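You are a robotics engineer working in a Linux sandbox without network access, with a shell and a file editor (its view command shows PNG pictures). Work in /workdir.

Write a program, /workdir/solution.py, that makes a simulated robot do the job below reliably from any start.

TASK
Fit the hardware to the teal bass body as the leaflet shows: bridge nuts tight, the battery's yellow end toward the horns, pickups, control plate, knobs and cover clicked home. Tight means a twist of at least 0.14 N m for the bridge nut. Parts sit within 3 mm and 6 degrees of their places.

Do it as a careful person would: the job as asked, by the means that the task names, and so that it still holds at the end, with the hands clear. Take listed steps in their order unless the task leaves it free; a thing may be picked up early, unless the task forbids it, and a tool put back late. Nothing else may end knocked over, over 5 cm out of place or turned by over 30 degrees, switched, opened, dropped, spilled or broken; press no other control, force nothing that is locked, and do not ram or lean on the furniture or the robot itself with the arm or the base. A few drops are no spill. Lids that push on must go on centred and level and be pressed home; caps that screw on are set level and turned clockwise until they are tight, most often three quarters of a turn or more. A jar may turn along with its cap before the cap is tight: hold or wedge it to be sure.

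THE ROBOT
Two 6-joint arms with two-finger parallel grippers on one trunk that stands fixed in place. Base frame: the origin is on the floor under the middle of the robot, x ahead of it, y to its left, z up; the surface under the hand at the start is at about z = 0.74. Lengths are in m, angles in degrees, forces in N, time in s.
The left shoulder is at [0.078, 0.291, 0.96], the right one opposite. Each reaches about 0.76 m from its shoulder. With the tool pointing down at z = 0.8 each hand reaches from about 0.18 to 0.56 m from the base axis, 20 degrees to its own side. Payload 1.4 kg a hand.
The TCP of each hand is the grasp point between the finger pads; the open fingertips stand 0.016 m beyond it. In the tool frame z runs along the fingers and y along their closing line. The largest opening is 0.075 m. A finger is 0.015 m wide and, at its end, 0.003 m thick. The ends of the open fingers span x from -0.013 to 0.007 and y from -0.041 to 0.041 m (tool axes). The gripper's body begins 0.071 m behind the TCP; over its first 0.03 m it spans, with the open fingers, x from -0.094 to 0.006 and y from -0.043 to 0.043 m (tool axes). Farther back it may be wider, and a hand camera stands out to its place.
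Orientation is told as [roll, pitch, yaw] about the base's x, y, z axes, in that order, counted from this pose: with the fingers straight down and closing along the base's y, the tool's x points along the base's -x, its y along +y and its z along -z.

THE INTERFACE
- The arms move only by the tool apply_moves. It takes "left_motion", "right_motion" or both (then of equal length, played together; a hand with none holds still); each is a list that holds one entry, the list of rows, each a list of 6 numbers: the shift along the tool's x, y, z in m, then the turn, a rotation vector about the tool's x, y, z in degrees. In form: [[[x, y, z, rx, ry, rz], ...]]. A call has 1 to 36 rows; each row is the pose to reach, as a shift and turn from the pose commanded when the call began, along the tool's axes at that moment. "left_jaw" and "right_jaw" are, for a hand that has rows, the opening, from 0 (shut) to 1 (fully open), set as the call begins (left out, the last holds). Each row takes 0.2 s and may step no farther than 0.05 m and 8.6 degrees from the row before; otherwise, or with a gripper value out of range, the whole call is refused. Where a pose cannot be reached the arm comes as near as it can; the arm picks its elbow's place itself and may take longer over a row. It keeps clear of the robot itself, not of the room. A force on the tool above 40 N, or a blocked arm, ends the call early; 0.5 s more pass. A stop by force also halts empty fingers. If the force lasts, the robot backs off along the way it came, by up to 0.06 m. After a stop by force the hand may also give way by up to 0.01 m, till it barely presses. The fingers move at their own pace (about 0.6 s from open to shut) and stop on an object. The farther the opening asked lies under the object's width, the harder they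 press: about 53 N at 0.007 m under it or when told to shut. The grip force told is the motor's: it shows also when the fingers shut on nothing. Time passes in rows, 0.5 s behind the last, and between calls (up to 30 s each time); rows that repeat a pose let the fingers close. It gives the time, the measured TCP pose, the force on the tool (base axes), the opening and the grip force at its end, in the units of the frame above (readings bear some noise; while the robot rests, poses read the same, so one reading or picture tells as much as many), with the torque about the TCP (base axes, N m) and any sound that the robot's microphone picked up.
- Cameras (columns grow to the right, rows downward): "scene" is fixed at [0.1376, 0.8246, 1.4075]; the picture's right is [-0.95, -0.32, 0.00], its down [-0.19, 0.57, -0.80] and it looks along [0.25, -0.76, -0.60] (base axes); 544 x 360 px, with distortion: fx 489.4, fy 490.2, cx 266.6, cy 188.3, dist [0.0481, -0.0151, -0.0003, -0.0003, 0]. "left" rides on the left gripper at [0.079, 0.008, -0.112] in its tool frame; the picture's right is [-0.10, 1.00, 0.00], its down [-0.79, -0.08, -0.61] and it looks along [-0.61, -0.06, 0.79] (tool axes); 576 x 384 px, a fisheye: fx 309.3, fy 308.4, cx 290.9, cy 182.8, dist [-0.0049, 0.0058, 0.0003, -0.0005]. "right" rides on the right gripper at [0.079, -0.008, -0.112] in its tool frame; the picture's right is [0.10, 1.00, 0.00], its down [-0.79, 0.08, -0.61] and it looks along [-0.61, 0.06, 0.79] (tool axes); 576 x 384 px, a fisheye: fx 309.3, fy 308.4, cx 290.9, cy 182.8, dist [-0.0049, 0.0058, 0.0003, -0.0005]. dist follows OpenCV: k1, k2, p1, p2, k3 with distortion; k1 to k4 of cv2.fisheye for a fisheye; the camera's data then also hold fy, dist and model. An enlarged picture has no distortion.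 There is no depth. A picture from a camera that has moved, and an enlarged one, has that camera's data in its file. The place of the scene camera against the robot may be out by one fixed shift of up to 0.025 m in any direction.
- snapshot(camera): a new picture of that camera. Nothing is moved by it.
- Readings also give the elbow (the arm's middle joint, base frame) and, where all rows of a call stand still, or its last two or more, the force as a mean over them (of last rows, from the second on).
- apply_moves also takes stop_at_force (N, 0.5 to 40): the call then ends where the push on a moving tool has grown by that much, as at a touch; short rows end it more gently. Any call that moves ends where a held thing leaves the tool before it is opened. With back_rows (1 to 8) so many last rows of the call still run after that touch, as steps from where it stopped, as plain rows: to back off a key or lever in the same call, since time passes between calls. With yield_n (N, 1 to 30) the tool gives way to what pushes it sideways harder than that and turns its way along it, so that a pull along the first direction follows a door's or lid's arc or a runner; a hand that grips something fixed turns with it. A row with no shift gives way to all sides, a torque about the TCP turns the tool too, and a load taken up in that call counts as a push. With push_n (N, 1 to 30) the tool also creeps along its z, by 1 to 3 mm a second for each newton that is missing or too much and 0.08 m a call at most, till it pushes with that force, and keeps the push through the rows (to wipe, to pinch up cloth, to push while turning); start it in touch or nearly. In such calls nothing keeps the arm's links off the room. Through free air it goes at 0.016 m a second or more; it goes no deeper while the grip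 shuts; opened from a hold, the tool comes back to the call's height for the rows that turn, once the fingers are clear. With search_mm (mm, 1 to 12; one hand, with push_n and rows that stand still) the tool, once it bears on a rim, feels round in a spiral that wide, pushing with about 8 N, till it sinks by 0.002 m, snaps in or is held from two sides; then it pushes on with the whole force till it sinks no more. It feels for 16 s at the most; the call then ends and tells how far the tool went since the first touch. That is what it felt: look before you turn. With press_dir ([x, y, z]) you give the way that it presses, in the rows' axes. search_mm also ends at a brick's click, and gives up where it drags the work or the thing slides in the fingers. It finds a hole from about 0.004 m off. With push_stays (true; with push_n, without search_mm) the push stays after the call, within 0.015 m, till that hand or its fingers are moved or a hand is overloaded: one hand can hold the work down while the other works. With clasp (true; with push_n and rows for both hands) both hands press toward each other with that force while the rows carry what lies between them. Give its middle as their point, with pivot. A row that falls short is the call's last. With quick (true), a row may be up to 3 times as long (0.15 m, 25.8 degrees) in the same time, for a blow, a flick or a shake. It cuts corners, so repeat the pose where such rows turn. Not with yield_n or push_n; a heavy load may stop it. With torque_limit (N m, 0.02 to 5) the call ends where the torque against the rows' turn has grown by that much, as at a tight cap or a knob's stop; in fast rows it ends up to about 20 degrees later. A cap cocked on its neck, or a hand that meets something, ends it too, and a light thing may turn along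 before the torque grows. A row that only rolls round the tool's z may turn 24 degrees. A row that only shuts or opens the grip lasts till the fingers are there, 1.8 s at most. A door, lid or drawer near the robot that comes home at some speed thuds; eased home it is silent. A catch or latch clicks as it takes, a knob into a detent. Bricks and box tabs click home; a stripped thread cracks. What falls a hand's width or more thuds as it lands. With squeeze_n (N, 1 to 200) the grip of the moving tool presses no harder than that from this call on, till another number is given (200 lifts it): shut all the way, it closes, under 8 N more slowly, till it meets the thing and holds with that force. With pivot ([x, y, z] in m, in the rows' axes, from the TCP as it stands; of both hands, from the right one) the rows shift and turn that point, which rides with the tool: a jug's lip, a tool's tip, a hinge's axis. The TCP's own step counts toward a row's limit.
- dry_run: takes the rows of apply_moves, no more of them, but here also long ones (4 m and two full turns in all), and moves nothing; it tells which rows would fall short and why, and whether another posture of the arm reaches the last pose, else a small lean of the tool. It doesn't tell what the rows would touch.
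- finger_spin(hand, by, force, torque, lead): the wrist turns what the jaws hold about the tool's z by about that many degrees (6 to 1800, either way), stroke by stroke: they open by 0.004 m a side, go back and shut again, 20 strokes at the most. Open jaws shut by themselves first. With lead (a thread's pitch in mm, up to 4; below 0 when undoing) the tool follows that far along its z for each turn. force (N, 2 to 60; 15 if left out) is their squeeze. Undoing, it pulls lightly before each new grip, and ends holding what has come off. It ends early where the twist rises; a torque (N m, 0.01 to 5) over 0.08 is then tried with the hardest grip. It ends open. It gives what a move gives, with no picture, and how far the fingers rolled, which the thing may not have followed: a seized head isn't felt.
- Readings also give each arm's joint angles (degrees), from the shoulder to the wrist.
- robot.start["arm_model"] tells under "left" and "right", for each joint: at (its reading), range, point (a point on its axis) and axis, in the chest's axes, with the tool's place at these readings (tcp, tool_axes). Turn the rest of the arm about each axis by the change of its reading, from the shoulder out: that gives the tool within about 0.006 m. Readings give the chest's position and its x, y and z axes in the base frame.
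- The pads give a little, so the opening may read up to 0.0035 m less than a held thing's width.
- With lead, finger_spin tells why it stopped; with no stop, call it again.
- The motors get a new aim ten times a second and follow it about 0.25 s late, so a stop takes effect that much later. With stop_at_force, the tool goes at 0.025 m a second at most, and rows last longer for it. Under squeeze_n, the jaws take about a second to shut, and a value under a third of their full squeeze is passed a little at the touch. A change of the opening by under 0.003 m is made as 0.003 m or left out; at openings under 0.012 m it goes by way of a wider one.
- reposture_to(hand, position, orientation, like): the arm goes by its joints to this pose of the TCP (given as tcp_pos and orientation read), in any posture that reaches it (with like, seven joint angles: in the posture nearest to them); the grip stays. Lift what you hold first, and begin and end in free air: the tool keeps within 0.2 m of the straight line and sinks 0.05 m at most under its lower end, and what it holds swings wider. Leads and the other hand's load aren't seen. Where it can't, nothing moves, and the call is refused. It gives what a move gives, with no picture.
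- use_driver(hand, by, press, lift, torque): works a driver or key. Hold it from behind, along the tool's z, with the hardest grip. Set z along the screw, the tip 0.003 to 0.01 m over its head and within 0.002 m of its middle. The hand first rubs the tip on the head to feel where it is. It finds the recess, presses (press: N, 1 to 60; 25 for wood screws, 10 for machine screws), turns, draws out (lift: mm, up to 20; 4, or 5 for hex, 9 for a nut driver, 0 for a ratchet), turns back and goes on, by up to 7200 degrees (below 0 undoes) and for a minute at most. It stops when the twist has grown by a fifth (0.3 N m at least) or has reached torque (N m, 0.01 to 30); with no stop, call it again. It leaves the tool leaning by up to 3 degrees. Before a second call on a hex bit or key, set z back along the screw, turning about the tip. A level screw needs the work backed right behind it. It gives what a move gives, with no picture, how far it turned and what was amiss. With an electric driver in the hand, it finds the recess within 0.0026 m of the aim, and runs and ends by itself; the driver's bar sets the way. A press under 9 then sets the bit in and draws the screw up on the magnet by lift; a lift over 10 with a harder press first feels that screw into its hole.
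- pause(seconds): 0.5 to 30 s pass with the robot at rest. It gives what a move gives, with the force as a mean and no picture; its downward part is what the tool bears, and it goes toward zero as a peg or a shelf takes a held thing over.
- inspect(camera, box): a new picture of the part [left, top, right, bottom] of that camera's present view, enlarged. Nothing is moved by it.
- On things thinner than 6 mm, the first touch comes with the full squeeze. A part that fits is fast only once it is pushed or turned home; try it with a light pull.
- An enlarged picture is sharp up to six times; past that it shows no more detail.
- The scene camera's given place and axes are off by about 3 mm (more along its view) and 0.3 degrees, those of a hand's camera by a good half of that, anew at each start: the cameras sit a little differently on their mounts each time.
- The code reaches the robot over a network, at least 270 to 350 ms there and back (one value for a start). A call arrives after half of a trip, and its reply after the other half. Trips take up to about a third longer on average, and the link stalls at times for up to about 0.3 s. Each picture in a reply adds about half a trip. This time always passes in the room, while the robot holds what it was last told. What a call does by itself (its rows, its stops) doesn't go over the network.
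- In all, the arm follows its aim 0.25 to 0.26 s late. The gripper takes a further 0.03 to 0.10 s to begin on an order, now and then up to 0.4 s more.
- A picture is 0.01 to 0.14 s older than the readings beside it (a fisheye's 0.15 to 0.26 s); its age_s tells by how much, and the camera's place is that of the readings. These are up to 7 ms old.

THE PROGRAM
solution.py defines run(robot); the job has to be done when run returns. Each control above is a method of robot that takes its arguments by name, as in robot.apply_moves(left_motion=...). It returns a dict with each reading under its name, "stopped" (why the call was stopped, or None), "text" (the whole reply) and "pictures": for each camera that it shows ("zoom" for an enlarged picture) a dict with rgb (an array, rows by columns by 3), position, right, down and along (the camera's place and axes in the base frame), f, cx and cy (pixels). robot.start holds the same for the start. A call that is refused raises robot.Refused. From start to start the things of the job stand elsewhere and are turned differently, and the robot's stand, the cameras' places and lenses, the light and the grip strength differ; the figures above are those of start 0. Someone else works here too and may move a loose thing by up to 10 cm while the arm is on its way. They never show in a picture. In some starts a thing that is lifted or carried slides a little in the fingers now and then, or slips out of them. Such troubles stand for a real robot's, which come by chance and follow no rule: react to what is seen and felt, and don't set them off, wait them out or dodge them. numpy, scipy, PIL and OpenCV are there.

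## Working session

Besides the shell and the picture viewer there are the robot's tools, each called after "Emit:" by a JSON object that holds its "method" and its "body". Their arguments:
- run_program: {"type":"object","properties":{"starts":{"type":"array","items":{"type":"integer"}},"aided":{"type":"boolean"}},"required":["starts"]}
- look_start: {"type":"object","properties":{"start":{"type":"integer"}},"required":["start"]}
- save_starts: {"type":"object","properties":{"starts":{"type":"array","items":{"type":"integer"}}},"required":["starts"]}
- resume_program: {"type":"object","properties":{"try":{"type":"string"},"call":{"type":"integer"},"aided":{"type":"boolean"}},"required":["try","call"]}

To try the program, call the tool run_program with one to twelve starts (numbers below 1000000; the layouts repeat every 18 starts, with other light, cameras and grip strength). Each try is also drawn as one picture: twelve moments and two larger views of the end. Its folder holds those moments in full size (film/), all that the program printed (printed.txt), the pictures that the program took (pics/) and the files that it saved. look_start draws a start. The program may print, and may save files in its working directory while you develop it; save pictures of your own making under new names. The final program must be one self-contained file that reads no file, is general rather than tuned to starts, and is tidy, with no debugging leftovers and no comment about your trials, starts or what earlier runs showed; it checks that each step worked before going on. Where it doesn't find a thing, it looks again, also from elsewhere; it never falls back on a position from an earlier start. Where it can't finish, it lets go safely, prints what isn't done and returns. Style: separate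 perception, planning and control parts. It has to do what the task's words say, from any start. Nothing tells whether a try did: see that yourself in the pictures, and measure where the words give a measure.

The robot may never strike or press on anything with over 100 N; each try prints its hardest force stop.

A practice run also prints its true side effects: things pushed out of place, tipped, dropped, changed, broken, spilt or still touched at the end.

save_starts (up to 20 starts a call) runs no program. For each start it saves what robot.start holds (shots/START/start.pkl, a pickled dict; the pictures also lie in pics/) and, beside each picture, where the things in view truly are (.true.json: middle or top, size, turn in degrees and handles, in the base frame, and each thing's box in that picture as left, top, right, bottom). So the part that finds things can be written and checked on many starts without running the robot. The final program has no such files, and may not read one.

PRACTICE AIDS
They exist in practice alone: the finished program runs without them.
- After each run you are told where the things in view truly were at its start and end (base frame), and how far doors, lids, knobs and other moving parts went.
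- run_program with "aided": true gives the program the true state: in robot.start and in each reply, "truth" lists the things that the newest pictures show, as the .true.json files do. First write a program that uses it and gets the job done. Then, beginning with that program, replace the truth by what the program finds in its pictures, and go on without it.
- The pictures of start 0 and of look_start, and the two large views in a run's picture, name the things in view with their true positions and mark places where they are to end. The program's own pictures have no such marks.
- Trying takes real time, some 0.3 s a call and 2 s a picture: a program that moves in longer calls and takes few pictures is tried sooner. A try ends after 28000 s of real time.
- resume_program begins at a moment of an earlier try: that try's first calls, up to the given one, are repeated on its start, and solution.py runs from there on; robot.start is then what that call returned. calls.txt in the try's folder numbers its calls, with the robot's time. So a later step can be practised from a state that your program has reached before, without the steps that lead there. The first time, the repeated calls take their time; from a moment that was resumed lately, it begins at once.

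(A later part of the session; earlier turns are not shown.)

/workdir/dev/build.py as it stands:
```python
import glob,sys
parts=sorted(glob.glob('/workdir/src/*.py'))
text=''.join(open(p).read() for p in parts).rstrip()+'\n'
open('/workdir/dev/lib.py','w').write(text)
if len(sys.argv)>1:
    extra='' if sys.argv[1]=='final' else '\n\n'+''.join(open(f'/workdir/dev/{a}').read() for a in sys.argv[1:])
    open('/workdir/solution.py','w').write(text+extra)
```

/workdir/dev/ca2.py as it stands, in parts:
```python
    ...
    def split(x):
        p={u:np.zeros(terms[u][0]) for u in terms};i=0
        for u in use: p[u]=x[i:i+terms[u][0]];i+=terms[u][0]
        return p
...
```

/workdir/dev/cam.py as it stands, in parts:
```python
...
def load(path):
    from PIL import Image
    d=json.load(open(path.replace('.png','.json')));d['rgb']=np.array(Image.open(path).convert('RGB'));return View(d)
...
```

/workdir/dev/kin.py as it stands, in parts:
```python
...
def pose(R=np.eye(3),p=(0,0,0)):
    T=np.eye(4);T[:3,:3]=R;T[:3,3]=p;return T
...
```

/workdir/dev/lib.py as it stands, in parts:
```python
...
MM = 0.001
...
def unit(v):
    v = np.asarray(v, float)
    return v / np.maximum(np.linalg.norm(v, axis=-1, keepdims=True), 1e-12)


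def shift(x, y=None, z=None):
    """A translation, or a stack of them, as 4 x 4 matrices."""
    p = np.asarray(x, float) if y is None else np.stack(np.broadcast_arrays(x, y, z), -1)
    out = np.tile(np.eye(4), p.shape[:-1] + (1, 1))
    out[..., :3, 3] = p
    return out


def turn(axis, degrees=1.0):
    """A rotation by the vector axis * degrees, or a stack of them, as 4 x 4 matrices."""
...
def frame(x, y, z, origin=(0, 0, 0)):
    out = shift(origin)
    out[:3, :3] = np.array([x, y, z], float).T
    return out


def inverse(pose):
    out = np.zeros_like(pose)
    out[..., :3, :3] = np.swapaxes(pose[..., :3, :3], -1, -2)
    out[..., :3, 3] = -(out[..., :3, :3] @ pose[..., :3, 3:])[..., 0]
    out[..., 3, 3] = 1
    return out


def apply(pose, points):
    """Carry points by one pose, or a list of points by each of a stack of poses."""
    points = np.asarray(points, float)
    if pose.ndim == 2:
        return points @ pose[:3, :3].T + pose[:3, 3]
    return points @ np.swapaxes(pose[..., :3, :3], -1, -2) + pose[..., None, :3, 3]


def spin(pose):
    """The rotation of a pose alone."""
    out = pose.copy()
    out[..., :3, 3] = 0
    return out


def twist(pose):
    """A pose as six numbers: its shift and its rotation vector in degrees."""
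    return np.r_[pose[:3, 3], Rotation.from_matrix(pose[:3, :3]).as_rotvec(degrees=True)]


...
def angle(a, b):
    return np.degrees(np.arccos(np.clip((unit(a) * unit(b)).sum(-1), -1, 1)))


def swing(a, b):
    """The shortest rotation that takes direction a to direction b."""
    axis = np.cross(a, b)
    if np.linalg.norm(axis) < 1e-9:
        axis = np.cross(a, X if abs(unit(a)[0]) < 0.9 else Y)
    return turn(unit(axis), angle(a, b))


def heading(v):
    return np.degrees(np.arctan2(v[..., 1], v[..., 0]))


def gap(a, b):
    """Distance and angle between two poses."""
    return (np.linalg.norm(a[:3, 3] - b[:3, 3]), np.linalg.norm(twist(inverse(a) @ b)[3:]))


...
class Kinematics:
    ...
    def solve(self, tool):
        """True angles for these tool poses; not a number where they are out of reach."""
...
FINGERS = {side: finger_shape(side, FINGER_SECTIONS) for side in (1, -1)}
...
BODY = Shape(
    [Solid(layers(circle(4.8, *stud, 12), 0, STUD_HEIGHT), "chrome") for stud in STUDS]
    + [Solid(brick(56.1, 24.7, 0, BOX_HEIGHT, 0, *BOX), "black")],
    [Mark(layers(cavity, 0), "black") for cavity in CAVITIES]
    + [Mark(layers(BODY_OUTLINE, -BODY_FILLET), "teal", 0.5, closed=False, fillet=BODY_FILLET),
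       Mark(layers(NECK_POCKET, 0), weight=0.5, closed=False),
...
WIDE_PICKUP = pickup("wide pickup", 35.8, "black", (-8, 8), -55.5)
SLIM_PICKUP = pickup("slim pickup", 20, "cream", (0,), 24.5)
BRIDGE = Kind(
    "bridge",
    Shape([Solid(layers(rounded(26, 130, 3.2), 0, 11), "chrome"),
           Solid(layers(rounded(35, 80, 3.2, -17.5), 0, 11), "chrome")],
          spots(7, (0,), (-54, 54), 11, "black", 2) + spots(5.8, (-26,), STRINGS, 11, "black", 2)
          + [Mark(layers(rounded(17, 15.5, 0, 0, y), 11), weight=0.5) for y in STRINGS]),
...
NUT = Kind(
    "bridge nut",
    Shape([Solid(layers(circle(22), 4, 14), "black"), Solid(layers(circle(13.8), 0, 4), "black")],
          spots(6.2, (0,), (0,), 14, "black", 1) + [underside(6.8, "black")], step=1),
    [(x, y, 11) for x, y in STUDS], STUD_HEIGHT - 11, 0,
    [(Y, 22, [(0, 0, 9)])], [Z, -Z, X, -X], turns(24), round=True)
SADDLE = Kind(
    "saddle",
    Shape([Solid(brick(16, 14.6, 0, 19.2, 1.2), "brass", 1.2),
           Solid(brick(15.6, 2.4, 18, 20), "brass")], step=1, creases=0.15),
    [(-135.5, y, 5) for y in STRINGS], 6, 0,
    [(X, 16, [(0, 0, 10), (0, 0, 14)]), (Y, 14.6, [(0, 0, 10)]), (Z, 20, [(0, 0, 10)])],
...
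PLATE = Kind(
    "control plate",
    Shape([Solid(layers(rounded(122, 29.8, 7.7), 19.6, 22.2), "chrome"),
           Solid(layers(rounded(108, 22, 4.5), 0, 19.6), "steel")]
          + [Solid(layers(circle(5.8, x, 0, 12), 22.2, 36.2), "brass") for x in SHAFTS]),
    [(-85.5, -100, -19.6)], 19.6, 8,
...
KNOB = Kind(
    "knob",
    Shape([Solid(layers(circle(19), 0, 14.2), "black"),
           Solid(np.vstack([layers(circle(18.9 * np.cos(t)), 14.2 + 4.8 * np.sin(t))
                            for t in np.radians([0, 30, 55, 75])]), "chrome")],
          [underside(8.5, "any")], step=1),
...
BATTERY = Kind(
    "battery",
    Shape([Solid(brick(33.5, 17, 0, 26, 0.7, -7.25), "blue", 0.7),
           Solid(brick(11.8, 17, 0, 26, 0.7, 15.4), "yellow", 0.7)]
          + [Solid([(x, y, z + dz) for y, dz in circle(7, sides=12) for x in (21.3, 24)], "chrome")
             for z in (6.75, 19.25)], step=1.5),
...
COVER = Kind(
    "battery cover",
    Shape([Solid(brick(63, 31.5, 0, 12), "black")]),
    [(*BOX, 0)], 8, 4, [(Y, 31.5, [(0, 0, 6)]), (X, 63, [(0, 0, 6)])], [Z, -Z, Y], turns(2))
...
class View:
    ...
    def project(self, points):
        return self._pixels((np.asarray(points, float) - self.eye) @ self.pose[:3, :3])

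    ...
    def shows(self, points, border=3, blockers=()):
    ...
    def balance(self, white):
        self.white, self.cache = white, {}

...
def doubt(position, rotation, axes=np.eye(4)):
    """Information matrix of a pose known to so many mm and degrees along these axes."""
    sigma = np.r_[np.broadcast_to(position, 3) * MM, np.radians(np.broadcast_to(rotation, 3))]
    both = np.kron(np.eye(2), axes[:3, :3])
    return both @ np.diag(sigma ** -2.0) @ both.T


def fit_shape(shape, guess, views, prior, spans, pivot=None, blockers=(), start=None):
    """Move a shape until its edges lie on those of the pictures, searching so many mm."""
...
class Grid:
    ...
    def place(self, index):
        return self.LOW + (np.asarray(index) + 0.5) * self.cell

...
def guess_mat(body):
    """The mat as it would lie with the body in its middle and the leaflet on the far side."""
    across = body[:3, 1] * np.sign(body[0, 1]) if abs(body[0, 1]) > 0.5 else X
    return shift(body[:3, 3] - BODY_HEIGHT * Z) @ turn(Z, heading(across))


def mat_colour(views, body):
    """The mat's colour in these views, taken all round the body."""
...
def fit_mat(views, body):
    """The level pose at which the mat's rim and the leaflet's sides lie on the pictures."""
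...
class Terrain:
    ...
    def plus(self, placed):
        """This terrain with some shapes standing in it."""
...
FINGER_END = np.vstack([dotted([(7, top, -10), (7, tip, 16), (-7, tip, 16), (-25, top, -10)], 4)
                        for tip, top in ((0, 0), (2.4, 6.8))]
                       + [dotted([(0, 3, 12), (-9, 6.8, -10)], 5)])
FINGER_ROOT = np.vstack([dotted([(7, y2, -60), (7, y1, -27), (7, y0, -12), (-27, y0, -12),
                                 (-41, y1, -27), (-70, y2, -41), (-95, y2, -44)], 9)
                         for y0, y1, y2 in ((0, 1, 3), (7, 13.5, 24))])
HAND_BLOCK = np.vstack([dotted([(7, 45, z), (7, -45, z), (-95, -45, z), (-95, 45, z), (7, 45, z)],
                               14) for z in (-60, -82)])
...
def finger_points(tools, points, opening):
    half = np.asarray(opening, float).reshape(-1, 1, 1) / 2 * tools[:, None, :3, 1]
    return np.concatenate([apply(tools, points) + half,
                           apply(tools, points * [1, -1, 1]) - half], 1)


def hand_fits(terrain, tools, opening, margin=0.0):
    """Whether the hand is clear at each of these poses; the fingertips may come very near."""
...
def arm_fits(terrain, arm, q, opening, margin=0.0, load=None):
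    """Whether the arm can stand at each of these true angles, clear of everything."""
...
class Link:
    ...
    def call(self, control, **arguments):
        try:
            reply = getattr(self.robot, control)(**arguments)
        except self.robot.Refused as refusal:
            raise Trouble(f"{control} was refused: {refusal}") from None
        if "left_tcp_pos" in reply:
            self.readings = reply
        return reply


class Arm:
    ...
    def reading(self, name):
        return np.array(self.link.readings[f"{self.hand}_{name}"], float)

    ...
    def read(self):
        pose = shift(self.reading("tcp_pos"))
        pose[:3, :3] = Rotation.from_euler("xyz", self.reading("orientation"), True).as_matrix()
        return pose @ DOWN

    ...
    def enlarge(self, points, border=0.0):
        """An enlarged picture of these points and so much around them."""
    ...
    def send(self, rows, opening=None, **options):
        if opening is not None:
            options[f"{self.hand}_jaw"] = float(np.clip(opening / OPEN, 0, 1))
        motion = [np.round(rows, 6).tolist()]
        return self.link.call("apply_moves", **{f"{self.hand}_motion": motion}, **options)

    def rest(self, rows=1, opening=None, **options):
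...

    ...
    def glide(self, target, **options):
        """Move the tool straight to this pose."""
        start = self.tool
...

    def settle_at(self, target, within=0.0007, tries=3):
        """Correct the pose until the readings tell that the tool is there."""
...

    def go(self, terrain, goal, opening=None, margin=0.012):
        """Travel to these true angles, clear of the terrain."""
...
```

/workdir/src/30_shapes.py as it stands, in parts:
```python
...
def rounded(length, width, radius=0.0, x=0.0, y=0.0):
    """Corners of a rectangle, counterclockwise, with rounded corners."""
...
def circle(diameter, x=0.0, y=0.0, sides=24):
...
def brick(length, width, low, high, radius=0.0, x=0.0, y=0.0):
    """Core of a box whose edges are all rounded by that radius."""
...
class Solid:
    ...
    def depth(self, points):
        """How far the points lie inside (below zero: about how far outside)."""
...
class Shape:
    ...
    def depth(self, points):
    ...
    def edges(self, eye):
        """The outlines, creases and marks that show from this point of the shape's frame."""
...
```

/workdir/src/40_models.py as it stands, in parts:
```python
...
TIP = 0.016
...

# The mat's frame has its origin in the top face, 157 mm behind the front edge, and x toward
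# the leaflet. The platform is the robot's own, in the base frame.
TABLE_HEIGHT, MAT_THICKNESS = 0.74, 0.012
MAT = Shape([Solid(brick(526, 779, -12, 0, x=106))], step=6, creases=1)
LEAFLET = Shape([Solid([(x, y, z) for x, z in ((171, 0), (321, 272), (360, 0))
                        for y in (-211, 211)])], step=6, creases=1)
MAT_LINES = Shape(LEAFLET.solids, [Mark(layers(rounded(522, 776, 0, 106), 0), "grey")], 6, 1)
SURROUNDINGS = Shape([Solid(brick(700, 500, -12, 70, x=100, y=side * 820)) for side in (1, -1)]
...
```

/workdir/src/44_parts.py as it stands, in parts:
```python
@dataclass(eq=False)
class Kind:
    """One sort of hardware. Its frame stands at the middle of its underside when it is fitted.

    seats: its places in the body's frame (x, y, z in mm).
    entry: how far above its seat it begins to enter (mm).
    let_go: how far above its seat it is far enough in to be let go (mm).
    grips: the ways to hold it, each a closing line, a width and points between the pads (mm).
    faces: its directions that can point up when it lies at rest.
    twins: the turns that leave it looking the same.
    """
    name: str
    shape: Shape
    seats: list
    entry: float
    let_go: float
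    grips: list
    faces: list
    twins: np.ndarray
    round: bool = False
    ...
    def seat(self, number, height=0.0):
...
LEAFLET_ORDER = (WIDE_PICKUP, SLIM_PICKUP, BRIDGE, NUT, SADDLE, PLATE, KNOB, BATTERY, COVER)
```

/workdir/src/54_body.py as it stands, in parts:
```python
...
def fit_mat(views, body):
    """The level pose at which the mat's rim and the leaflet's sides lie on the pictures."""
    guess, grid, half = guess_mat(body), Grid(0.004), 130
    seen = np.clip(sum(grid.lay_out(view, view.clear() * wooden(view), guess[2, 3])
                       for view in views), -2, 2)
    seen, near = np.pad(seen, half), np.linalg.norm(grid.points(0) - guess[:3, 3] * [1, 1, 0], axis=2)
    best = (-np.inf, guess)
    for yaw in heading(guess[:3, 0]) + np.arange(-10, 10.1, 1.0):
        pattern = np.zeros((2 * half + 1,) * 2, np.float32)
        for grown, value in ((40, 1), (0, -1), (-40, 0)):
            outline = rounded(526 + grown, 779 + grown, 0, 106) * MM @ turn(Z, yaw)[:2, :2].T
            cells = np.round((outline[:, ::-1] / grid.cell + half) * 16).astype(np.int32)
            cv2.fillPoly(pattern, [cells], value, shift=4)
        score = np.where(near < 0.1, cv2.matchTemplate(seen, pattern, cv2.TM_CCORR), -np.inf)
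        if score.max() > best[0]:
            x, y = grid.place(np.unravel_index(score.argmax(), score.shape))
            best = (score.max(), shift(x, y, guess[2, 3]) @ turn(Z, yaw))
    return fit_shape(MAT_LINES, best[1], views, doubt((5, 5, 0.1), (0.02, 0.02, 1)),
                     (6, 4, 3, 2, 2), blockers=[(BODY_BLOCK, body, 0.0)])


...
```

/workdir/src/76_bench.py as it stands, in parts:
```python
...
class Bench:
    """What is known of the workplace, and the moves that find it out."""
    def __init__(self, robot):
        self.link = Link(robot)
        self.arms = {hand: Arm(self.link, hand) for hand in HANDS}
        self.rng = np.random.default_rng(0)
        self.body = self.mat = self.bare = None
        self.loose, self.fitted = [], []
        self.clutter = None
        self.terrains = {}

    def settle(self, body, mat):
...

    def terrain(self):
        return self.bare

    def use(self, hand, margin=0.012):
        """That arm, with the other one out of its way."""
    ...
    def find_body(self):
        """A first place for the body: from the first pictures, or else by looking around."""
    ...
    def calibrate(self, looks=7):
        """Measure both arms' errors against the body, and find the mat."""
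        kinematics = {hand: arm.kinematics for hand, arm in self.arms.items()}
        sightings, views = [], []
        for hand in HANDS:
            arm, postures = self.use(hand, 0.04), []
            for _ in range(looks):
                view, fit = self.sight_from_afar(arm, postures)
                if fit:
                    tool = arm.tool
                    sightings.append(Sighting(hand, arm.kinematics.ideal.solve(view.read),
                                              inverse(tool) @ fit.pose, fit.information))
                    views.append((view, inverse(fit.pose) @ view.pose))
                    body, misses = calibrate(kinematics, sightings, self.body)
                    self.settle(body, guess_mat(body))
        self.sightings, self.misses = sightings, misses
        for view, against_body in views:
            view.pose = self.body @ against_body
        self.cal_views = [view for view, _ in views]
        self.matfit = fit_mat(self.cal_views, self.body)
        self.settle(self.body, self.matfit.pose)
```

View /tmp/a.png

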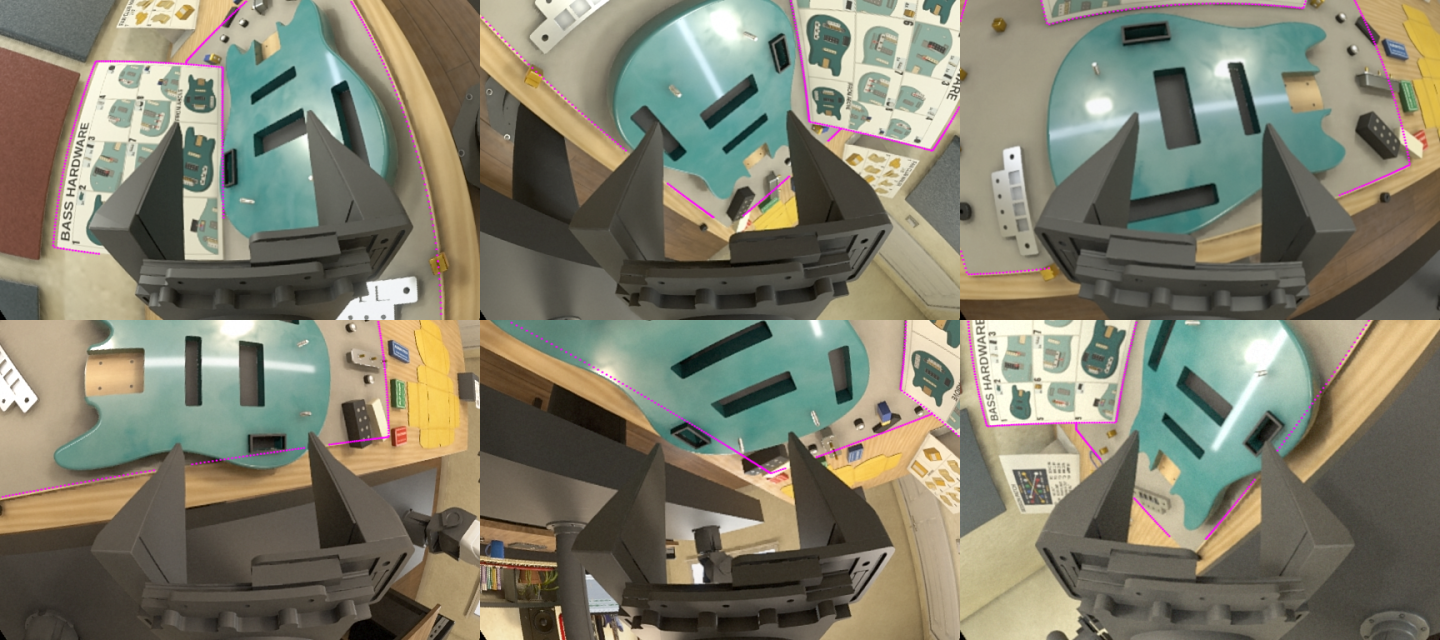

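```bash
cd /workdir && python3 - <<'E'
s=open('src/40_models.py').read()
s=s.replace("brick(526, 779, -12, 0, x=106)","brick(525, 779, -12, 0, x=103.5)").replace("((171, 0), (321, 272), (360, 0))","((171.4, 0), (325.5, 272.5), (360, 0))").replace("rounded(522, 776, 0, 106)","rounded(517, 771, 0, 103.5)").replace("157 mm behind","159 mm behind")
open('src/40_models.py','w').write(s)
s=open('src/54_body.py').read()
s=s.replace("rounded(526 + grown, 779 + grown, 0, 106)","rounded(517 + grown, 771 + grown, 0, 103.5)")
open('src/54_body.py','w').write(s)
s=open('src/44_parts.py').read()
s=s.rstrip()+'''


@dataclass(eq=False)
class Part:
    """One piece of hardware and its pose in the base frame."""
    kind: Kind
    pose: np.ndarray

    @property
    def centre(self):
        return apply(self.pose, self.kind.middle)

    @property
    def hull(self):
        return apply(self.pose, self.kind.shape.hull)


'''
open('src/44_parts.py','w').write(s)
E
cat > src/64_grasps.py <<'E'
# ======================================================================================
# Planning: grasps, and the way of a part to its seat
# ======================================================================================

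PAD = MM * np.array([(x, 0, z) for z in np.arange(15, -11, -1.3)
                     for x in np.arange(6.5, -6.9 - 0.715 * (15 - z), -1.3)])


@dataclass
class Grasps:
    """Poses of the tool in a part's frame, the widths that they hold and how poorly."""
    tool: np.ndarray
    width: np.ndarray
    cost: np.ndarray


@cache
def grasps_of(kind):
    rows = []
    for line, width, points in kind.grips:
        for side, point, bite in product((1, -1), points, (3.5, 7, 12)):
            start = np.roll(line, 1)
            tools = (shift(np.array(point) * MM) @ frame(np.cross(side * line, start), side * line, start)
                     @ turn(Y, np.arange(0, 360, 7.5)) @ shift(0, 0, bite * MM - TIP))
            touch = kind.shape.depth(finger_points(tools, PAD, (width - 1.4) * MM)) > 0
            touch = touch.reshape(len(tools), 2, -1)
            count = touch.sum(2)
            middle = touch @ PAD / np.maximum(count, 1)[..., None]
            spread = np.sqrt((touch * ((PAD - middle[:, :, None]) ** 2).sum(-1)).sum(2)
                             / np.maximum(count, 1)).min(1)
            weight = apply(inverse(tools), kind.middle[None])[:, 0]
            lever = np.linalg.norm((weight - middle.mean(1))[:, ::2], axis=1)
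            hand = np.concatenate([apply(tools, HAND_BLOCK)] + [
                finger_points(tools, np.vstack([FINGER_END, FINGER_ROOT]), (width + more) * MM)
                for more in (1, 9)], 1)
            clear = kind.shape.depth(hand).max(1) < -0.3 * MM
            cost = (2.5 * MM + 0.08 * lever) / np.maximum(spread, 1e-5) + 1.2 / bite
            for k in np.flatnonzero(clear & (count.min(1) >= 8) & (cost < 3)):
                rows.append((tools[k], width * MM, cost[k]))
    return Grasps(*(np.array(column) for column in zip(*rows)))


def upward(tools):
    """The steepest direction along which the fingers can come and go without sweeping sideways."""
    line = tools[..., :3, 1]
    return unit(Z - line * line[..., 2:])


def stance_costs(terrain, arm, tools, opening, hover):
    """How awkward it is to come down to each pose from so far above it; infinite if it can't be."""
    costs = np.full(len(tools), np.inf)
    opening = np.broadcast_to(opening, len(tools))
    keep = np.flatnonzero((np.abs(tools[:, 2, 1]) < 0.55) & (tools[:, 2, 2] < 0.1))
    q = arm.solve(tools[keep])
    above = arm.solve(shift(upward(tools[keep]) * hover) @ tools[keep])
    slack = np.minimum(arm.slack(q), arm.slack(above))
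    fits = slack > 3
    fits[fits] = arm_fits(terrain, arm, q[fits], opening[keep][fits])
    fits[fits] = arm_fits(terrain, arm, above[fits], opening[keep][fits], 0.004)
    keep, q, slack = keep[fits], q[fits], slack[fits]
    snug = ~hand_fits(terrain, tools[keep], opening[keep], 0.002)
    tilt = angle(tools[keep, :3, 2], -Z)
    costs[keep] = (4 / slack + (tilt / 55) ** 2 + 3 * np.abs(tools[keep, 2, 1]) + 0.8 * snug)
    return costs


def best_stances(terrain, arm, kind, poses, spare, hover, tips=(0,)):
    """For each pose of a part and each grasp, the cost and the pose of the best stance.

    The part's twins count as the same pose. It may be held tipped about the closing line.
    """
    grasps = grasps_of(kind)
    tools = poses[:, None, None] @ kind.twins[None, None] @ grasps.tool[None, :, None]
    held = inverse(grasps.tool)[None, :, None]
    tipped = []
    for tip in tips:
        turned = tools @ turn(Y, tip)
        if tip:
            before, after = (apply(t @ held, kind.shape.hull[::3]) for t in (tools, turned))
            move = (before - after).mean(-2)
            move[..., 2] = before[..., 2].min(-1) - after[..., 2].min(-1)
            turned = shift(move) @ turned
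        tipped.append(turned)
    tools = np.concatenate(tipped, 2)
    opening = np.broadcast_to(grasps.width[:, None] + spare, tools.shape[:3])
    costs = stance_costs(terrain, arm, tools.reshape(-1, 4, 4), opening.ravel(), hover)
    costs = costs.reshape(tools.shape[:3]) + np.repeat(np.abs(tips), len(kind.twins)) / 6
    best = costs.argmin(2)[..., None]
    return (np.take_along_axis(costs, best, 2)[..., 0],
            np.take_along_axis(tools, best[..., None, None], 2)[:, :, 0])


@dataclass
class Carry:
    """Take a part with the tool at one pose, and bring it to another."""
    hand: str
    width: float
    spare: float
    pick: np.ndarray
    grasp: np.ndarray
    place: np.ndarray
    final: bool
    cost: float


def plan_carry(terrain, arms, part, seat):
    kind, grasps, best = part.kind, grasps_of(part.kind), None
    for hand, arm in arms.items():
        seat_cost, seat_tool = best_stances(terrain, arm, kind, seat[None], 0.004, 0.03)
        for spare, extra in ((0.011, 0), (0.006, 1.0)):
            cost, tool = best_stances(terrain, arm, kind, part.pose[None], spare, 0.035)
            total = cost[0] + 1.5 * seat_cost[0] + grasps.cost + extra
            k = total.argmin()
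            if np.isfinite(total[k]) and (best is None or total[k] < best.cost):
                best = Carry(hand, grasps.width[k], spare, tool[0, k], grasps.tool[k],
                             seat_tool[0, k], True, total[k])
    return best


E
python3 dev/build.py; cd dev; cat > g1.py <<'E'
from util import *
for k in LEAFLET_ORDER:
    t0=time.time();g=grasps_of(k);print(k.name,len(g.tool),[(round(w*1e3,1),int((g.width==w).sum()),g.cost[g.width==w].min().round(2)) for w in np.unique(g.width)],round(time.time()-t0,2))
E
python3 g1.py; python3 -c "
import json;print(json.load(open('/workdir/shots/3/pics/000_scene.true.json')))" | cut -c1-2500
```

```text
wide pickup 1701 [(np.float64(31.5), 566, np.float64(0.38)), (np.float64(35.8), 1135, np.float64(0.37))] 0.53
slim pickup 1705 [(np.float64(20.0), 1135, np.float64(0.37)), (np.float64(31.5), 570, np.float64(0.39))] 0.51
bridge 284 [(np.float64(48.0), 284, np.float64(0.4))] 0.14
bridge nut 288 [(np.float64(22.0), 288, np.float64(0.82))] 0.13
saddle 1152 [(np.float64(14.6), 288, np.float64(0.46)), (np.float64(16.0), 576, np.float64(0.46)), (np.float64(20.0), 288, np.float64(0.63))] 0.33
control plate 508 [(np.float64(22.2), 184, np.float64(0.45)), (np.float64(29.8), 288, np.float64(0.42)), (np.float64(45.8), 36, np.float64(1.0))] 0.68
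knob 288 [(np.float64(19.0), 288, np.float64(0.64))] 0.2
battery 900 [(np.float64(17.0), 576, np.float64(0.38)), (np.float64(26.0), 288, np.float64(0.39)), (np.float64(45.3), 36, np.float64(0.41))] 0.65
battery cover 576 [(np.float64(31.5), 288, np.float64(0.4)), (np.float64(63.0), 288, np.float64(0.41))] 0.1
{'time_s': 0.0, 'things': [{'name': 'bass body', 'centre': [0.443, -0.024, 0.782], 'size': [0.402, 0.27, 0.061], 'yaw': -90.0, 'tilt': 0, 'foot_top_z': [0.752, 0.813], 'box': [137, 182, 310, 272]}, {'name': 'bass bridge', 'centre': [0.378, 0.248, 0.757], 'size': [0.048, 0.13, 0.011], 'yaw': -90.0, 'tilt': 0, 'foot_top_z': [0.752, 0.763], 'box': [142, 272, 226, 307]}, {'name': 'string saddle', 'centre': [0.275, 0.074, 0.75], 'size': [0.016, 0.014, 0.02], 'yaw': 107.0, 'tilt': 0, 'foot_top_z': [0.74, 0.76], 'box': [287, 256, 297, 271]}, {'name': 'string saddle', 'centre': [0.273, 0.176, 0.75], 'size': [0.016, 0.014, 0.02], 'yaw': 69.0, 'tilt': 0, 'foot_top_z': [0.74, 0.76], 'box': [260, 279, 273, 298]}, {'name': 'string saddle', 'centre': [0.574, 0.281, 0.762], 'size': [0.016, 0.014, 0.02], 'yaw': -148.0, 'tilt': 0, 'foot_top_z': [0.752, 0.772], 'box': [53, 262, 67, 279]}, {'name': 'string saddle', 'centre': [0.496, 0.215, 0.762], 'size': [0.016, 0.014, 0.02], 'yaw': 45.0, 'tilt': 0, 'foot_top_z': [0.752, 0.772], 'box': [124, 256, 136, 272]}, {'name': 'bass battery', 'centre': [0.565, -0.298, 0.765], 'size': [0.048, 0.017, 0.026], 'yaw': 87.0, 'tilt': 0, 'foot_top_z': [0.752, 0.778], 'box': [239, 178, 253, 191]}, {'name': 'wide pickup', 'centre': [0.382, -0.315, 0.768], 'size': [0.036, 0.09, 0.032], 'yaw': -178.0, 'tilt': 0, 'foot_top_z': [0.752, 0.784], 'box': [302, 180, 328, 203]}, {'name': 'slim pickup', 'centre': [0.382, -0.438, 0.756], 'size': [0.02, 0.09, 0.032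], 'yaw': -93.0, 'tilt': 180, 'foot_top_z': [0.74, 0.772], 'box': [315, 177, 349, 191]}, {'name': 'bridge nut', 'centre': [0.296, 0.332, 0.759], 'size': [0.022, 0.022, 0.014], 'yaw': -55.0, 'tilt': 0, 'foot_top_z': [0.752, 0.766], 'box': [182, 321, 203, 339]}, {'name': 'bridge nut', 'centre': [0.496, 0.314, 0.759], 'size': [0.022, 0.022, 0.014], 'yaw': -48.0, 'tilt': 0, 'foot_top_z': [0.752, 0.766], 'box': [71, 283, 91, 299]}, {'name': 'control plate', 'centre': [0.473, -0.388, 0.766], 'size': [0.122, 0.03, 0.037], 'yaw': 86.0, 'tilt': 78, 'foot_top_z': [0.748, 0.785], 'box': [279, 172, 308, 192]}, {'name': 'dome knob', 'centre': [0.651, -0.318, 0.761], 'size': [0.019, 0.019, 0.019], 'yaw': 33.0, 'tilt': 0, 'foot_top_z': [0.752, 0.771], 'box': [217, 177, 225, 186]}, {'name': 'dome knob', 'centre': [0.279, -0.376, 0.749], 'size': [0.019, 0.019, 0.019], 'yaw': -138.0, 'tilt': 0, 'foot_top_z': [0.74, 0.759]}, {'name': 'dome knob', 'centre': [0.631, -0.391, 0.761], 'size': [0.019, 0.019, 0.019], 'yaw
```

```bash
cd /workdir && python3 - <<'E'
s=open('src/76_bench.py').read()
s=s.replace('''        self.clutter = None
        self.terrains = {}
''','')
s=s.replace('''    def terrain(self):
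        return self.bare
''','''    def terrain(self, without=None):
        return self.bare.plus([(part.kind.shape, part.pose) for part in self.loose + self.fitted
                               if part is not without])
''')
s=s.replace('''        self.sightings, self.misses = sightings, misses
        for view, against_body in views:
            view.pose = self.body @ against_body
        self.cal_views = [view for view, _ in views]
        self.matfit = fit_mat(self.cal_views, self.body)
        self.settle(self.body, self.matfit.pose)
''','''        for view, against_body in views:
            view.pose = self.body @ against_body
        views = [view for view, _ in views]
        for hand, arm in self.arms.items():
            own = [view for view in views if view.hand == hand]
            arm.white = mat_colour(own, self.body)
            for view in own:
                view.balance(arm.white)
        self.settle(self.body, fit_mat(views, self.body).pose)
''')
open('src/76_bench.py','w').write(s)
E
mkdir -p dev/states; cat > dev/d_base.py <<'E'
import pickle,time,sys,os,glob,json
np.set_printoptions(suppress=True,precision=2,linewidth=190)
KINDS={k.name:k for k in LEAFLET_ORDER}
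TRUE_NAMES={'bass bridge':BRIDGE,'string saddle':SADDLE,'bass battery':BATTERY,'wide pickup':WIDE_PICKUP,'slim pickup':SLIM_PICKUP,'bridge nut':NUT,'control plate':PLATE,'dome knob':KNOB,'battery cover':COVER}
def mm6(p): return twist(p)*[1e3,1e3,1e3,1,1,1]
class Dev:
    """robot wrapper that counts calls"""
    def __init__(s,robot,start=None,n=0): s._r=robot;s.start=start or robot.start;s.Refused=robot.Refused;s.n=n;s.truth=None
    def __getattr__(s,name):
        def f(**k):
            s.n+=1;r=getattr(s._r,name)(**k)
            if r.get('truth'): s.truth=r['truth']
            return r
        return f
def skey(r): return '%.1f_%s'%(r['time'],'_'.join('%d'%round(1e4*x) for x in list(r['left_tcp_pos'])+list(r['right_tcp_pos'])))
class P(pickle.Pickler):
    def persistent_id(s,o):
        if isinstance(o,Kind): return ('kind',o.name)
        if isinstance(o,Dev): return ('robot',)
        if isinstance(o,Terrain): return ('none',)
        if isinstance(o,Shape):
            for n,x in dict(globals(),**{'F%d'%i:f for i,f in FINGERS.items()}).items():
                if x is o: return ('shape',n)
        if isinstance(o,type) and o.__name__ in globals() and globals()[o.__name__] is o: return ('shape',o.__name__)
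class U(pickle.Unpickler):
    def persistent_load(s,p):
        if p[0]=='kind': return KINDS[p[1]]
        if p[0]=='robot': return s.robot
        if p[0]=='shape': return dict(globals(),**{'F%d'%i:f for i,f in FINGERS.items()})[p[1]]
def checkpoint(b,label,extra=None):
    r=b.link.robot;b.link.call('pause',seconds=.5)
    with open('/workdir/dev/states/%s.pkl'%skey(b.link.readings),'wb') as f:
        pickle.dump((r.start,r.n),f);P(f).dump((b,extra))
    print('CHECKPOINT',label,'call',r.n,'t',b.link.readings['time'])
def restore(robot):
    p='/workdir/dev/states/%s.pkl'%skey(robot.start)
    if not os.path.exists(p): return None,None
    with open(p,'rb') as f:
        start,n=pickle.load(f);u=U(f);u.robot=Dev(robot,start,n);b,extra=u.load()
    b.settle(b.body,b.mat);return b,extra
def layout_truth(start):
    best=None
    for s in range(18):
        d={}
        for c in ['scene','left','right']:
            for t in json.load(open(f'/workdir/shots/{s}/pics/000_{c}.true.json'))['things']: d[(t['name'],tuple(t['centre']))]=t
        tr=start['truth'];tr=tr['things'] if isinstance(tr,dict) else tr
        n=sum((t['name'],tuple(t['centre'])) in d for t in tr)
        if best is None or n>best[0]: best=(n,list(d.values()))
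    return best[1]
def truth_parts(b,things):
    t=[t for t in things if t['name']=='bass body'][0]
    fix=b.body@shift(-.0016,-.0029,-.0095)@inverse(shift(*t['centre'][:2],.7825)@turn(Z,t['yaw']));out=[]
    for t in things:
        if t['name'] in TRUE_NAMES:
            k=TRUE_NAMES[t['name']];out.append(Part(k,fix@shift(t['centre'])@turn(Z,t['yaw'])@turn(X,t['tilt'])@shift(-k.middle)))
    return out
def pic(name,v,items,blockers=()):
    im=(255*(v.rgb/255)**.8).astype(np.uint8).copy();cols=[(255,0,255),(0,255,0),(255,60,0),(0,160,255)]
    for k,(shape,pose) in enumerate(items):
        Q=apply(pose,shape.edges(apply(inverse(pose),v.eye)).points);Q=Q[v.shows(Q,0,blockers)]
        for p in v.project(Q): cv2.circle(im,(int(p[0]*16),int(p[1]*16)),14,cols[k%4],-1,cv2.LINE_AA,4)
    pic.n=getattr(pic,'n',0)+1;cv2.putText(im,name,(3,20),0,.7,(255,255,0),2);cv2.imwrite('o_%03d_%s.png'%(pic.n,name),im[...,::-1])
def brief(r):
    t=r['text'];keep=[l for l in t.split('\n') if not any(l.startswith(x) for x in('left_','right_','chest','time','truth'))]
    return ' / '.join(keep)[:300]
E
cat > dev/d_x1.py <<'E'
def pick(b,part,c):
    arm=b.use(c.hand);T=b.terrain();k=part.kind
    hover=shift(upward(c.pick)*.035)@c.pick
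    arm.go(T,arm.kinematics.solve(hover),c.width+c.spare,.008)
    v=arm.enlarge(part.hull,.012)
    f=fit_shape(k.shape,part.pose,[v],doubt((4,4,.7),(.3,.3,4)),(6,4,3,2,1.5,1,.7,.5),pivot=part.centre)
    print(' refit',mm6(inverse(part.pose)@f.pose),round(f.support,2));pic('pre',v,[(k.shape,f.pose)])
    tool=f.pose@inverse(part.pose)@c.pick;part.pose=f.pose
    arm.glide(shift(upward(tool)*.006)@tool,stride=.015);arm.settle_at(tool)
    print(' at',mm6(inverse(tool)@arm.tool))
    r=arm.rest(3,0);print(' width',arm.opening,arm.reading('grasp_force'))
    held=inverse(arm.tool)@tool@inverse(c.grasp);held=shift(0,-apply(held,c.grasp[:3,3])[1],0)@held
    arm.glide(shift(0,0,.04)@arm.tool,stride=.015,settle=2);b.loose.remove(part)
    v=arm.enlarge(apply(arm.tool@held,k.shape.hull),.008)
    f=fit_shape(k.shape,arm.tool@held,[v],doubt((1.5,.5,1.5),(1,2,1),arm.tool),(3,2,1.5,1,.7,.5),pivot=arm.tool[:3,3])
    new=inverse(arm.tool)@f.pose;print(' inhand',mm6(new@inverse(held)),round(f.support,2),'sd',np.sqrt(np.diag(np.linalg.inv(f.information+doubt(50,50))))*[1e3,1e3,1e3,57,57,57]);pic('held',v,[(k.shape,f.pose)])
    arm.load=apply(new,k.shape.hull);return arm,new
def nearest_twin(k,seat,pose):
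    if k.round: return shift(seat[:3,3])@swing(pose[:3,2],seat[:3,2])@spin(pose)
    return min(seat@k.twins,key=lambda p:gap(p,pose)[1])
def look(b,arm,k,held,seat,tag='seat'):
    v=arm.enlarge(np.vstack([apply(seat,k.shape.hull),apply(arm.tool@held,k.shape.hull)]),.025)
    f=fit_shape(k.shape,arm.tool@held,[v],doubt((1,.5,1),(1,1,1),arm.tool),(1.5,1,.7,.5),pivot=arm.tool[:3,3])
    new=inverse(arm.tool)@f.pose
    bl=[(p.kind.shape,p.pose,.001) for p in b.fitted]+[(k.shape,f.pose,.001)]
    g=fit_shape(BODY,b.body,[v],doubt(1.5,.25),(4,3,2,1.5,1,.7,.5),pivot=seat[:3,3],blockers=bl)
    s2=g.pose@inverse(b.body)@seat
    print(' look held',mm6(new@inverse(held)),round(f.support,2),'seat',mm6(inverse(seat)@s2),round(g.support,2),round(g.length,2));pic(tag,v,[(BODY,g.pose),(k.shape,f.pose)])
    return new,s2
def bring(b,k,n,part):
    seat=b.body@k.seat(n);t0=time.time()
    c=plan_carry(b.terrain(part),{h:a.kinematics for h,a in b.arms.items()},part,shift(0,0,k.let_go*MM)@seat)
    print('==',k.name,c.hand,c.width,'cost %.2f'%c.cost,'tilts',angle(c.pick[:3,2],-Z).round(),angle(c.place[:3,2],-Z).round(),'plan %.1f s'%(time.time()-t0))
    arm,held=pick(b,part,c)
    seat=nearest_twin(k,seat,c.place@held)
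    arm.go(b.terrain(),arm.kinematics.solve(shift(0,0,(k.entry+12)*MM)@seat@inverse(held)),None,.008)
    held,s2=look(b,arm,k,held,seat)
    up=shift(0,0,(k.entry+3)*MM)@s2
    arm.settle_at(up@inverse(held),.0003,4);print(' off',mm6(inverse(up)@arm.tool@held))
    held,s2=look(b,arm,k,held,seat);up=shift(0,0,(k.entry+3)*MM)@s2
    print(' off',mm6(inverse(up)@arm.tool@held))
    arm.settle_at(up@inverse(held),.0003,4);print(' off',mm6(inverse(up)@arm.tool@held))
    return arm,held,s2
def down(arm,held,seat,step,n,fmax=25):
    f0=None
    for i in range(n):
        r=arm.send([np.r_[arm.read[:3,:3].T@(-Z*step),0,0,0]]*3);F=arm.reading('force');f0=F if f0 is None else f0
        print('  ',mm6(inverse(seat)@arm.tool@held),F,brief(r))
        if F[2]-f0[2]>fmax or r['stopped']: break
def run(robot):
    b,x=restore(robot)
    if b is None:
        b=Bench(Dev(robot));body=b.find_body();body=shift(*body[:2,3],.792)@turn(Z,heading(body[:3,0]));b.settle(body,guess_mat(body))
        b.calibrate();b.loose=truth_parts(b,layout_truth(robot.start));checkpoint(b,'calibrated')
    k=WIDE_PICKUP
    arm,held,seat=bring(b,k,0,[p for p in b.loose if p.kind is k][0])
    checkpoint(b,'above',(arm.hand,held,seat))
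    down(arm,held,seat,.002,18)
    pic('end',arm.enlarge(apply(seat,k.shape.hull),.02),[(k.shape,arm.tool@held)]);print(b.link.robot.truth)
E
python3 dev/build.py d_base.py d_x1.py
```

```text
(no output)
```

Emit:
{"method": "run_program", "body": {"starts": [14], "aided": true}}

```text
start 14: the program ran to its end; ended at 180 s after 86 calls; force stops 0; side effects: bb body is still touched; bb wide is still touched; picture: runs/010_start14/film.png
truly, at the start (base frame, m): bass body middle [0.357, -0.069, 0.782], turned -90.0 degrees; bass bridge middle [0.294, 0.203, 0.757], turned -90.0 degrees; string saddle middle [0.181, 0.147, 0.748], turned 51.0 degrees; string saddle middle [0.427, 0.267, 0.762], turned 22.0 degrees; string saddle middle [0.436, 0.298, 0.762], turned 158.0 degrees; string saddle middle [0.425, 0.156, 0.762], turned -67.0 degrees; bass battery middle [0.516, -0.353, 0.765], turned 4.0 degrees; wide pickup middle [0.249, -0.345, 0.768], turned -83.0 degrees; slim pickup middle [0.275, -0.415, 0.768], turned -90.0 degrees; bridge nut middle [0.265, 0.283, 0.759], turned -23.0 degrees; bridge nut middle [0.35, 0.288, 0.759], turned 73.0 degrees; control plate middle [0.372, -0.376, 0.77], turned -90.0 degrees; dome knob middle [0.579, -0.328, 0.761], turned 11.0 degrees; dome knob middle [0.57, -0.44, 0.761], turned -174.0 degrees; dome knob middle [0.446, -0.373, 0.761], turned 140.0 degrees; battery cover middle [0.47, -0.464, 0.757], turned -46.0 degrees
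truly, at the end (base frame, m): bass body middle [0.357, -0.069, 0.782], turned -90.0 degrees; bass bridge middle [0.294, 0.203, 0.757], turned -90.0 degrees; string saddle middle [0.181, 0.147, 0.748], turned 51.0 degrees; string saddle middle [0.427, 0.267, 0.762], turned 22.0 degrees; string saddle middle [0.436, 0.298, 0.762], turned 158.0 degrees; string saddle middle [0.425, 0.156, 0.762], turned -67.0 degrees; bass battery middle [0.516, -0.353, 0.765], turned 4.0 degrees; wide pickup middle [0.361, -0.015, 0.792], turned -90.0 degrees; slim pickup middle [0.275, -0.415, 0.768], turned -90.0 degrees; bridge nut middle [0.265, 0.283, 0.759], turned -23.0 degrees; bridge nut middle [0.35, 0.288, 0.759], turned 73.0 degrees; control plate middle [0.372, -0.376, 0.77], turned -90.0 degrees; dome knob middle [0.579, -0.328, 0.761], turned 11.0 degrees; dome knob middle [0.57, -0.44, 0.761], turned -174.0 degrees; dome knob middle [0.446, -0.373, 0.761], turned 140.0 degrees; battery cover middle [0.47, -0.464, 0.757], turned -46.0 degrees
0.08] [ 1.2 -0.3  4.4] right joints allow a turn about the tool's z of: [70.0, -170.0]
   [ 0.81 -1.2   3.58 -0.22 -0.13 -0.08] [0.3 0.9 5.3] right joints allow a turn about the tool's z of: [70.0, -170.0]
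[{'name': 'bass body', 'centre': [0.357, -0.069, 0.782], 'size': [0.402, 0.27, 0.061], 'yaw': -90.0, 'tilt': 0, 'foot_top_z': [0.752, 0.813]}, {'name': 'bass bridge', 'centre': [0.294, 0.203, 0.757], 'size': [0.048, 0.13, 0.011], 'yaw': -90.0, 'tilt': 0, 'foot_top_z': [0.752, 0.763]}, {'name': 'string saddle', 'centre': [0.427, 0.267, 0.762], 'size': [0.016, 0.014, 0.02], 'yaw': 22.0, 'tilt': 0, 'foot_top_z': [0.752, 0.772]}, {'name': 'string saddle', 'centre': [0.436, 0.298, 0.762], 'size': [0.016, 0.014, 0.02], 'yaw': 158.0, 'tilt': 0, 'foot_top_z': [0.752, 0.772]}, {'name': 'string saddle', 'centre': [0.425, 0.156, 0.762], 'size': [0.016, 0.014, 0.02], 'yaw': -67.0, 'tilt': 0, 'foot_top_z': [0.752, 0.772]}, {'name': 'bass battery', 'centre': [0.516, -0.353, 0.765], 'size': [0.048, 0.017, 0.026], 'yaw': 4.0, 'tilt': 0, 'foot_top_z': [0.752, 0.778]}, {'name': 'wide pickup', 'centre': [0.361, -0.015, 0.792], 'size': [0.036, 0.09, 0.032], 'yaw': -90.0, 'tilt': 1, 'foot_top_z': [0.775, 0.809]}, {'name': 'slim pickup', 'centre': [0.275, -0.415, 0.768], 'size': [0.02, 0.09, 0.032], 'yaw': -90.0, 'tilt': 0, 'foot_top_z': [0.752, 0.784]}, {'name': 'bridge nut', 'centre': [0.265, 0.283, 0.759], 'size': [0.022, 0.022, 0.014], 'yaw': -23.0, 'tilt': 0, 'foot_top_z': [0.752, 0.766]}, {'name': 'bridge nut', 'centre': [0.35, 0.288, 0.759], 'size': [0.022, 0.022, 0.014], 'yaw': 73.0, 'tilt': 0, 'foot_top_z': [0.752, 0.766]}, {'name': 'control plate', 'centre': [0.372, -0.376, 0.77], 'size': [0.122, 0.03, 0.037], 'yaw': -90.0, 'tilt': 0, 'foot_top_z': [0.752, 0.789]}, {'name': 'dome knob', 'centre': [0.579, -0.328, 0.761], 'size': [0.019, 0.019, 0.019], 'yaw': 11.0, 'tilt': 0, 'foot_top_z': [0.752, 0.771]}, {'name': 'dome knob', 'centre': [0.57, -0.44, 0.761], 'size': [0.019, 0.019, 0.019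], 'yaw': -174.0, 'tilt': 0, 'foot_top_z': [0.752, 0.771]}, {'name': 'dome knob', 'centre': [0.446, -0.373, 0.761], 'size': [0.019, 0.019, 0.019], 'yaw': 140.0, 'tilt': 0, 'foot_top_z': [0.752, 0.771]}, {'name': 'battery cover', 'centre': [0.47, -0.464, 0.757], 'size': [0.063, 0.032, 0.012], 'yaw': -46.0, 'tilt': 20, 'foot_top_z': [0.74, 0.774]}, {'name': 'bass board', 'centre': [0.467, -0.071, 0.746], 'size': [0.78, 0.53, 0.012], 'yaw': -90.0, 'tilt': 0, 'foot_top_z': [0.74, 0.752]}]
```

```bash
cd /workdir && cat runs/010_start14/printed.txt | sed 's/right joints allow.*//' | cut -c1-200; cat > dev/mo2.py <<'E'
import sys,glob,cv2,numpy as np
fs=[f for p in sys.argv[3:] for f in sorted(glob.glob(p))];n=int(sys.argv[1]);s=int(sys.argv[2])
ims=[]
for f in fs:
    i=cv2.imread(f);k=s/max(i.shape[:2]);i=cv2.resize(i,None,fx=k,fy=k,interpolation=cv2.INTER_AREA);o=np.zeros((s,s,3),np.uint8);o[:i.shape[0],:i.shape[1]]=i[:s,:s];ims.append(o)
while len(ims)%n: ims.append(ims[0]*0)
cv2.imwrite('/tmp/a.png',np.vstack([np.hstack(ims[i:i+n]) for i in range(0,len(ims),n)]));print(len(fs))
E
python3 dev/mo2.py 3 460 'runs/010_start14/o_*'
```

```text
CHECKPOINT calibrated call 45 t 120.3
== wide pickup right 0.0358 cost 1.01 tilts 0.0 0.0 plan 0.5 s
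 refit [ 0.91  2.5   0.06 -0.23 -0.09  0.14] 0.74
 at [-2.36 -0.52  0.19  0.1  -0.25 -0.08]
 width 0.0356 53.0
 inhand [-0.16 -0.33  0.05 -0.01 -0.01 -0.37] 0.74 sd [0.05 0.04 0.1  0.2  0.09 0.08]
 look held [ 0.02 -0.18 -0.2  -0.14  0.54  0.09] 0.6 seat [ 0.93 -0.11  0.56 -0.1  -0.02  0.03] 0.85 0.48
 off [ 0.36 -0.58 -0.87 -0.    0.02  0.  ]
 look held [ 0.2  -0.04 -0.09  0.01 -0.07 -0.04] 0.58 seat [ 0.73 -0.11  0.43 -0.16 -0.05  0.05] 0.86 0.47
 off [ 0.51 -0.43 -0.65 -0.01  0.06  0.02]
 off [-0.13 -0.07  0.37  0.1   0.15 -0.09]
CHECKPOINT above call 67 t 153.9
   [-0.26 -0.79 22.56 -0.01  0.06 -0.08] [-0.3 -0.1 -0.5] 
   [-0.69 -0.29 20.57 -0.01  0.06 -0.08] [ 0.1  0.6 -0.9] 
   [ 0.25 -0.45 20.45 -0.12 -0.04 -0.08] [-0.5  1.2 -1.1] 
   [-0.01 -0.7  18.95 -0.22 -0.13 -0.08] [-0.1  0.6 -1.3] 
   [ 0.74 -1.55 18.53 -0.33 -0.22 -0.08] [ 0.3 -0.1 -1.2] 
   [-0.6  -0.54 15.48 -0.11 -0.04 -0.08] [-9.2 -7.  -0.6] 
   [ 0.69 -1.36 14.14 -0.33 -0.22 -0.08] [0.2 0.3 0.1] 
   [ 0.7  -1.2  11.76 -0.22 -0.13 -0.08] [-0.9  0.6 -0.6] 
   [ 0.79 -1.2  10.26 -0.22 -0.13 -0.08] [ 0.1  0.5 -0.7] 
   [ 0.77 -1.2   9.26 -0.22 -0.13 -0.08] [ 0.2 -0.2 -0.8] 
   [ 0.65 -1.5   6.67 -0.22 -0.13 -0.08] [-0.2  0.3 -0.7] 
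   [ 0.63 -1.4   5.17 -0.22 -0.13 -0.08] [-0.2  0.7 -0.6] 
   [ 0.71 -1.1   3.98 -0.22 -0.13 -0.08] [-0.8 -1.7  0.2] 
   [ 0.71 -1.2   3.88 -0.22 -0.13 -0.08] [0.  0.1 1.3] 
   [ 0.71 -1.2   3.78 -0.22 -0.13 -0.08] [0.4 0.3 2. ] 
   [ 0.71 -1.2   3.58 -0.22 -0.13 -0.08] [-0.4  1.1  3.3] 
   [ 0.7  -1.2   3.48 -0.22 -0.13 -0.08] [ 1.2 -0.3  4.4] 
   [ 0.81 -1.2   3.58 -0.22 -0.13 -0.08] [0.3 0.9 5.3] 
[{'name': 'bass body', 'centre': [0.357, -0.069, 0.782], 'size': [0.402, 0.27, 0.061], 'yaw': -90.0, 'tilt': 0, 'foot_top_z': [0.752, 0.813]}, {'name': 'bass bridge', 'centre': [0.294, 0.203, 0.757], 
5
```

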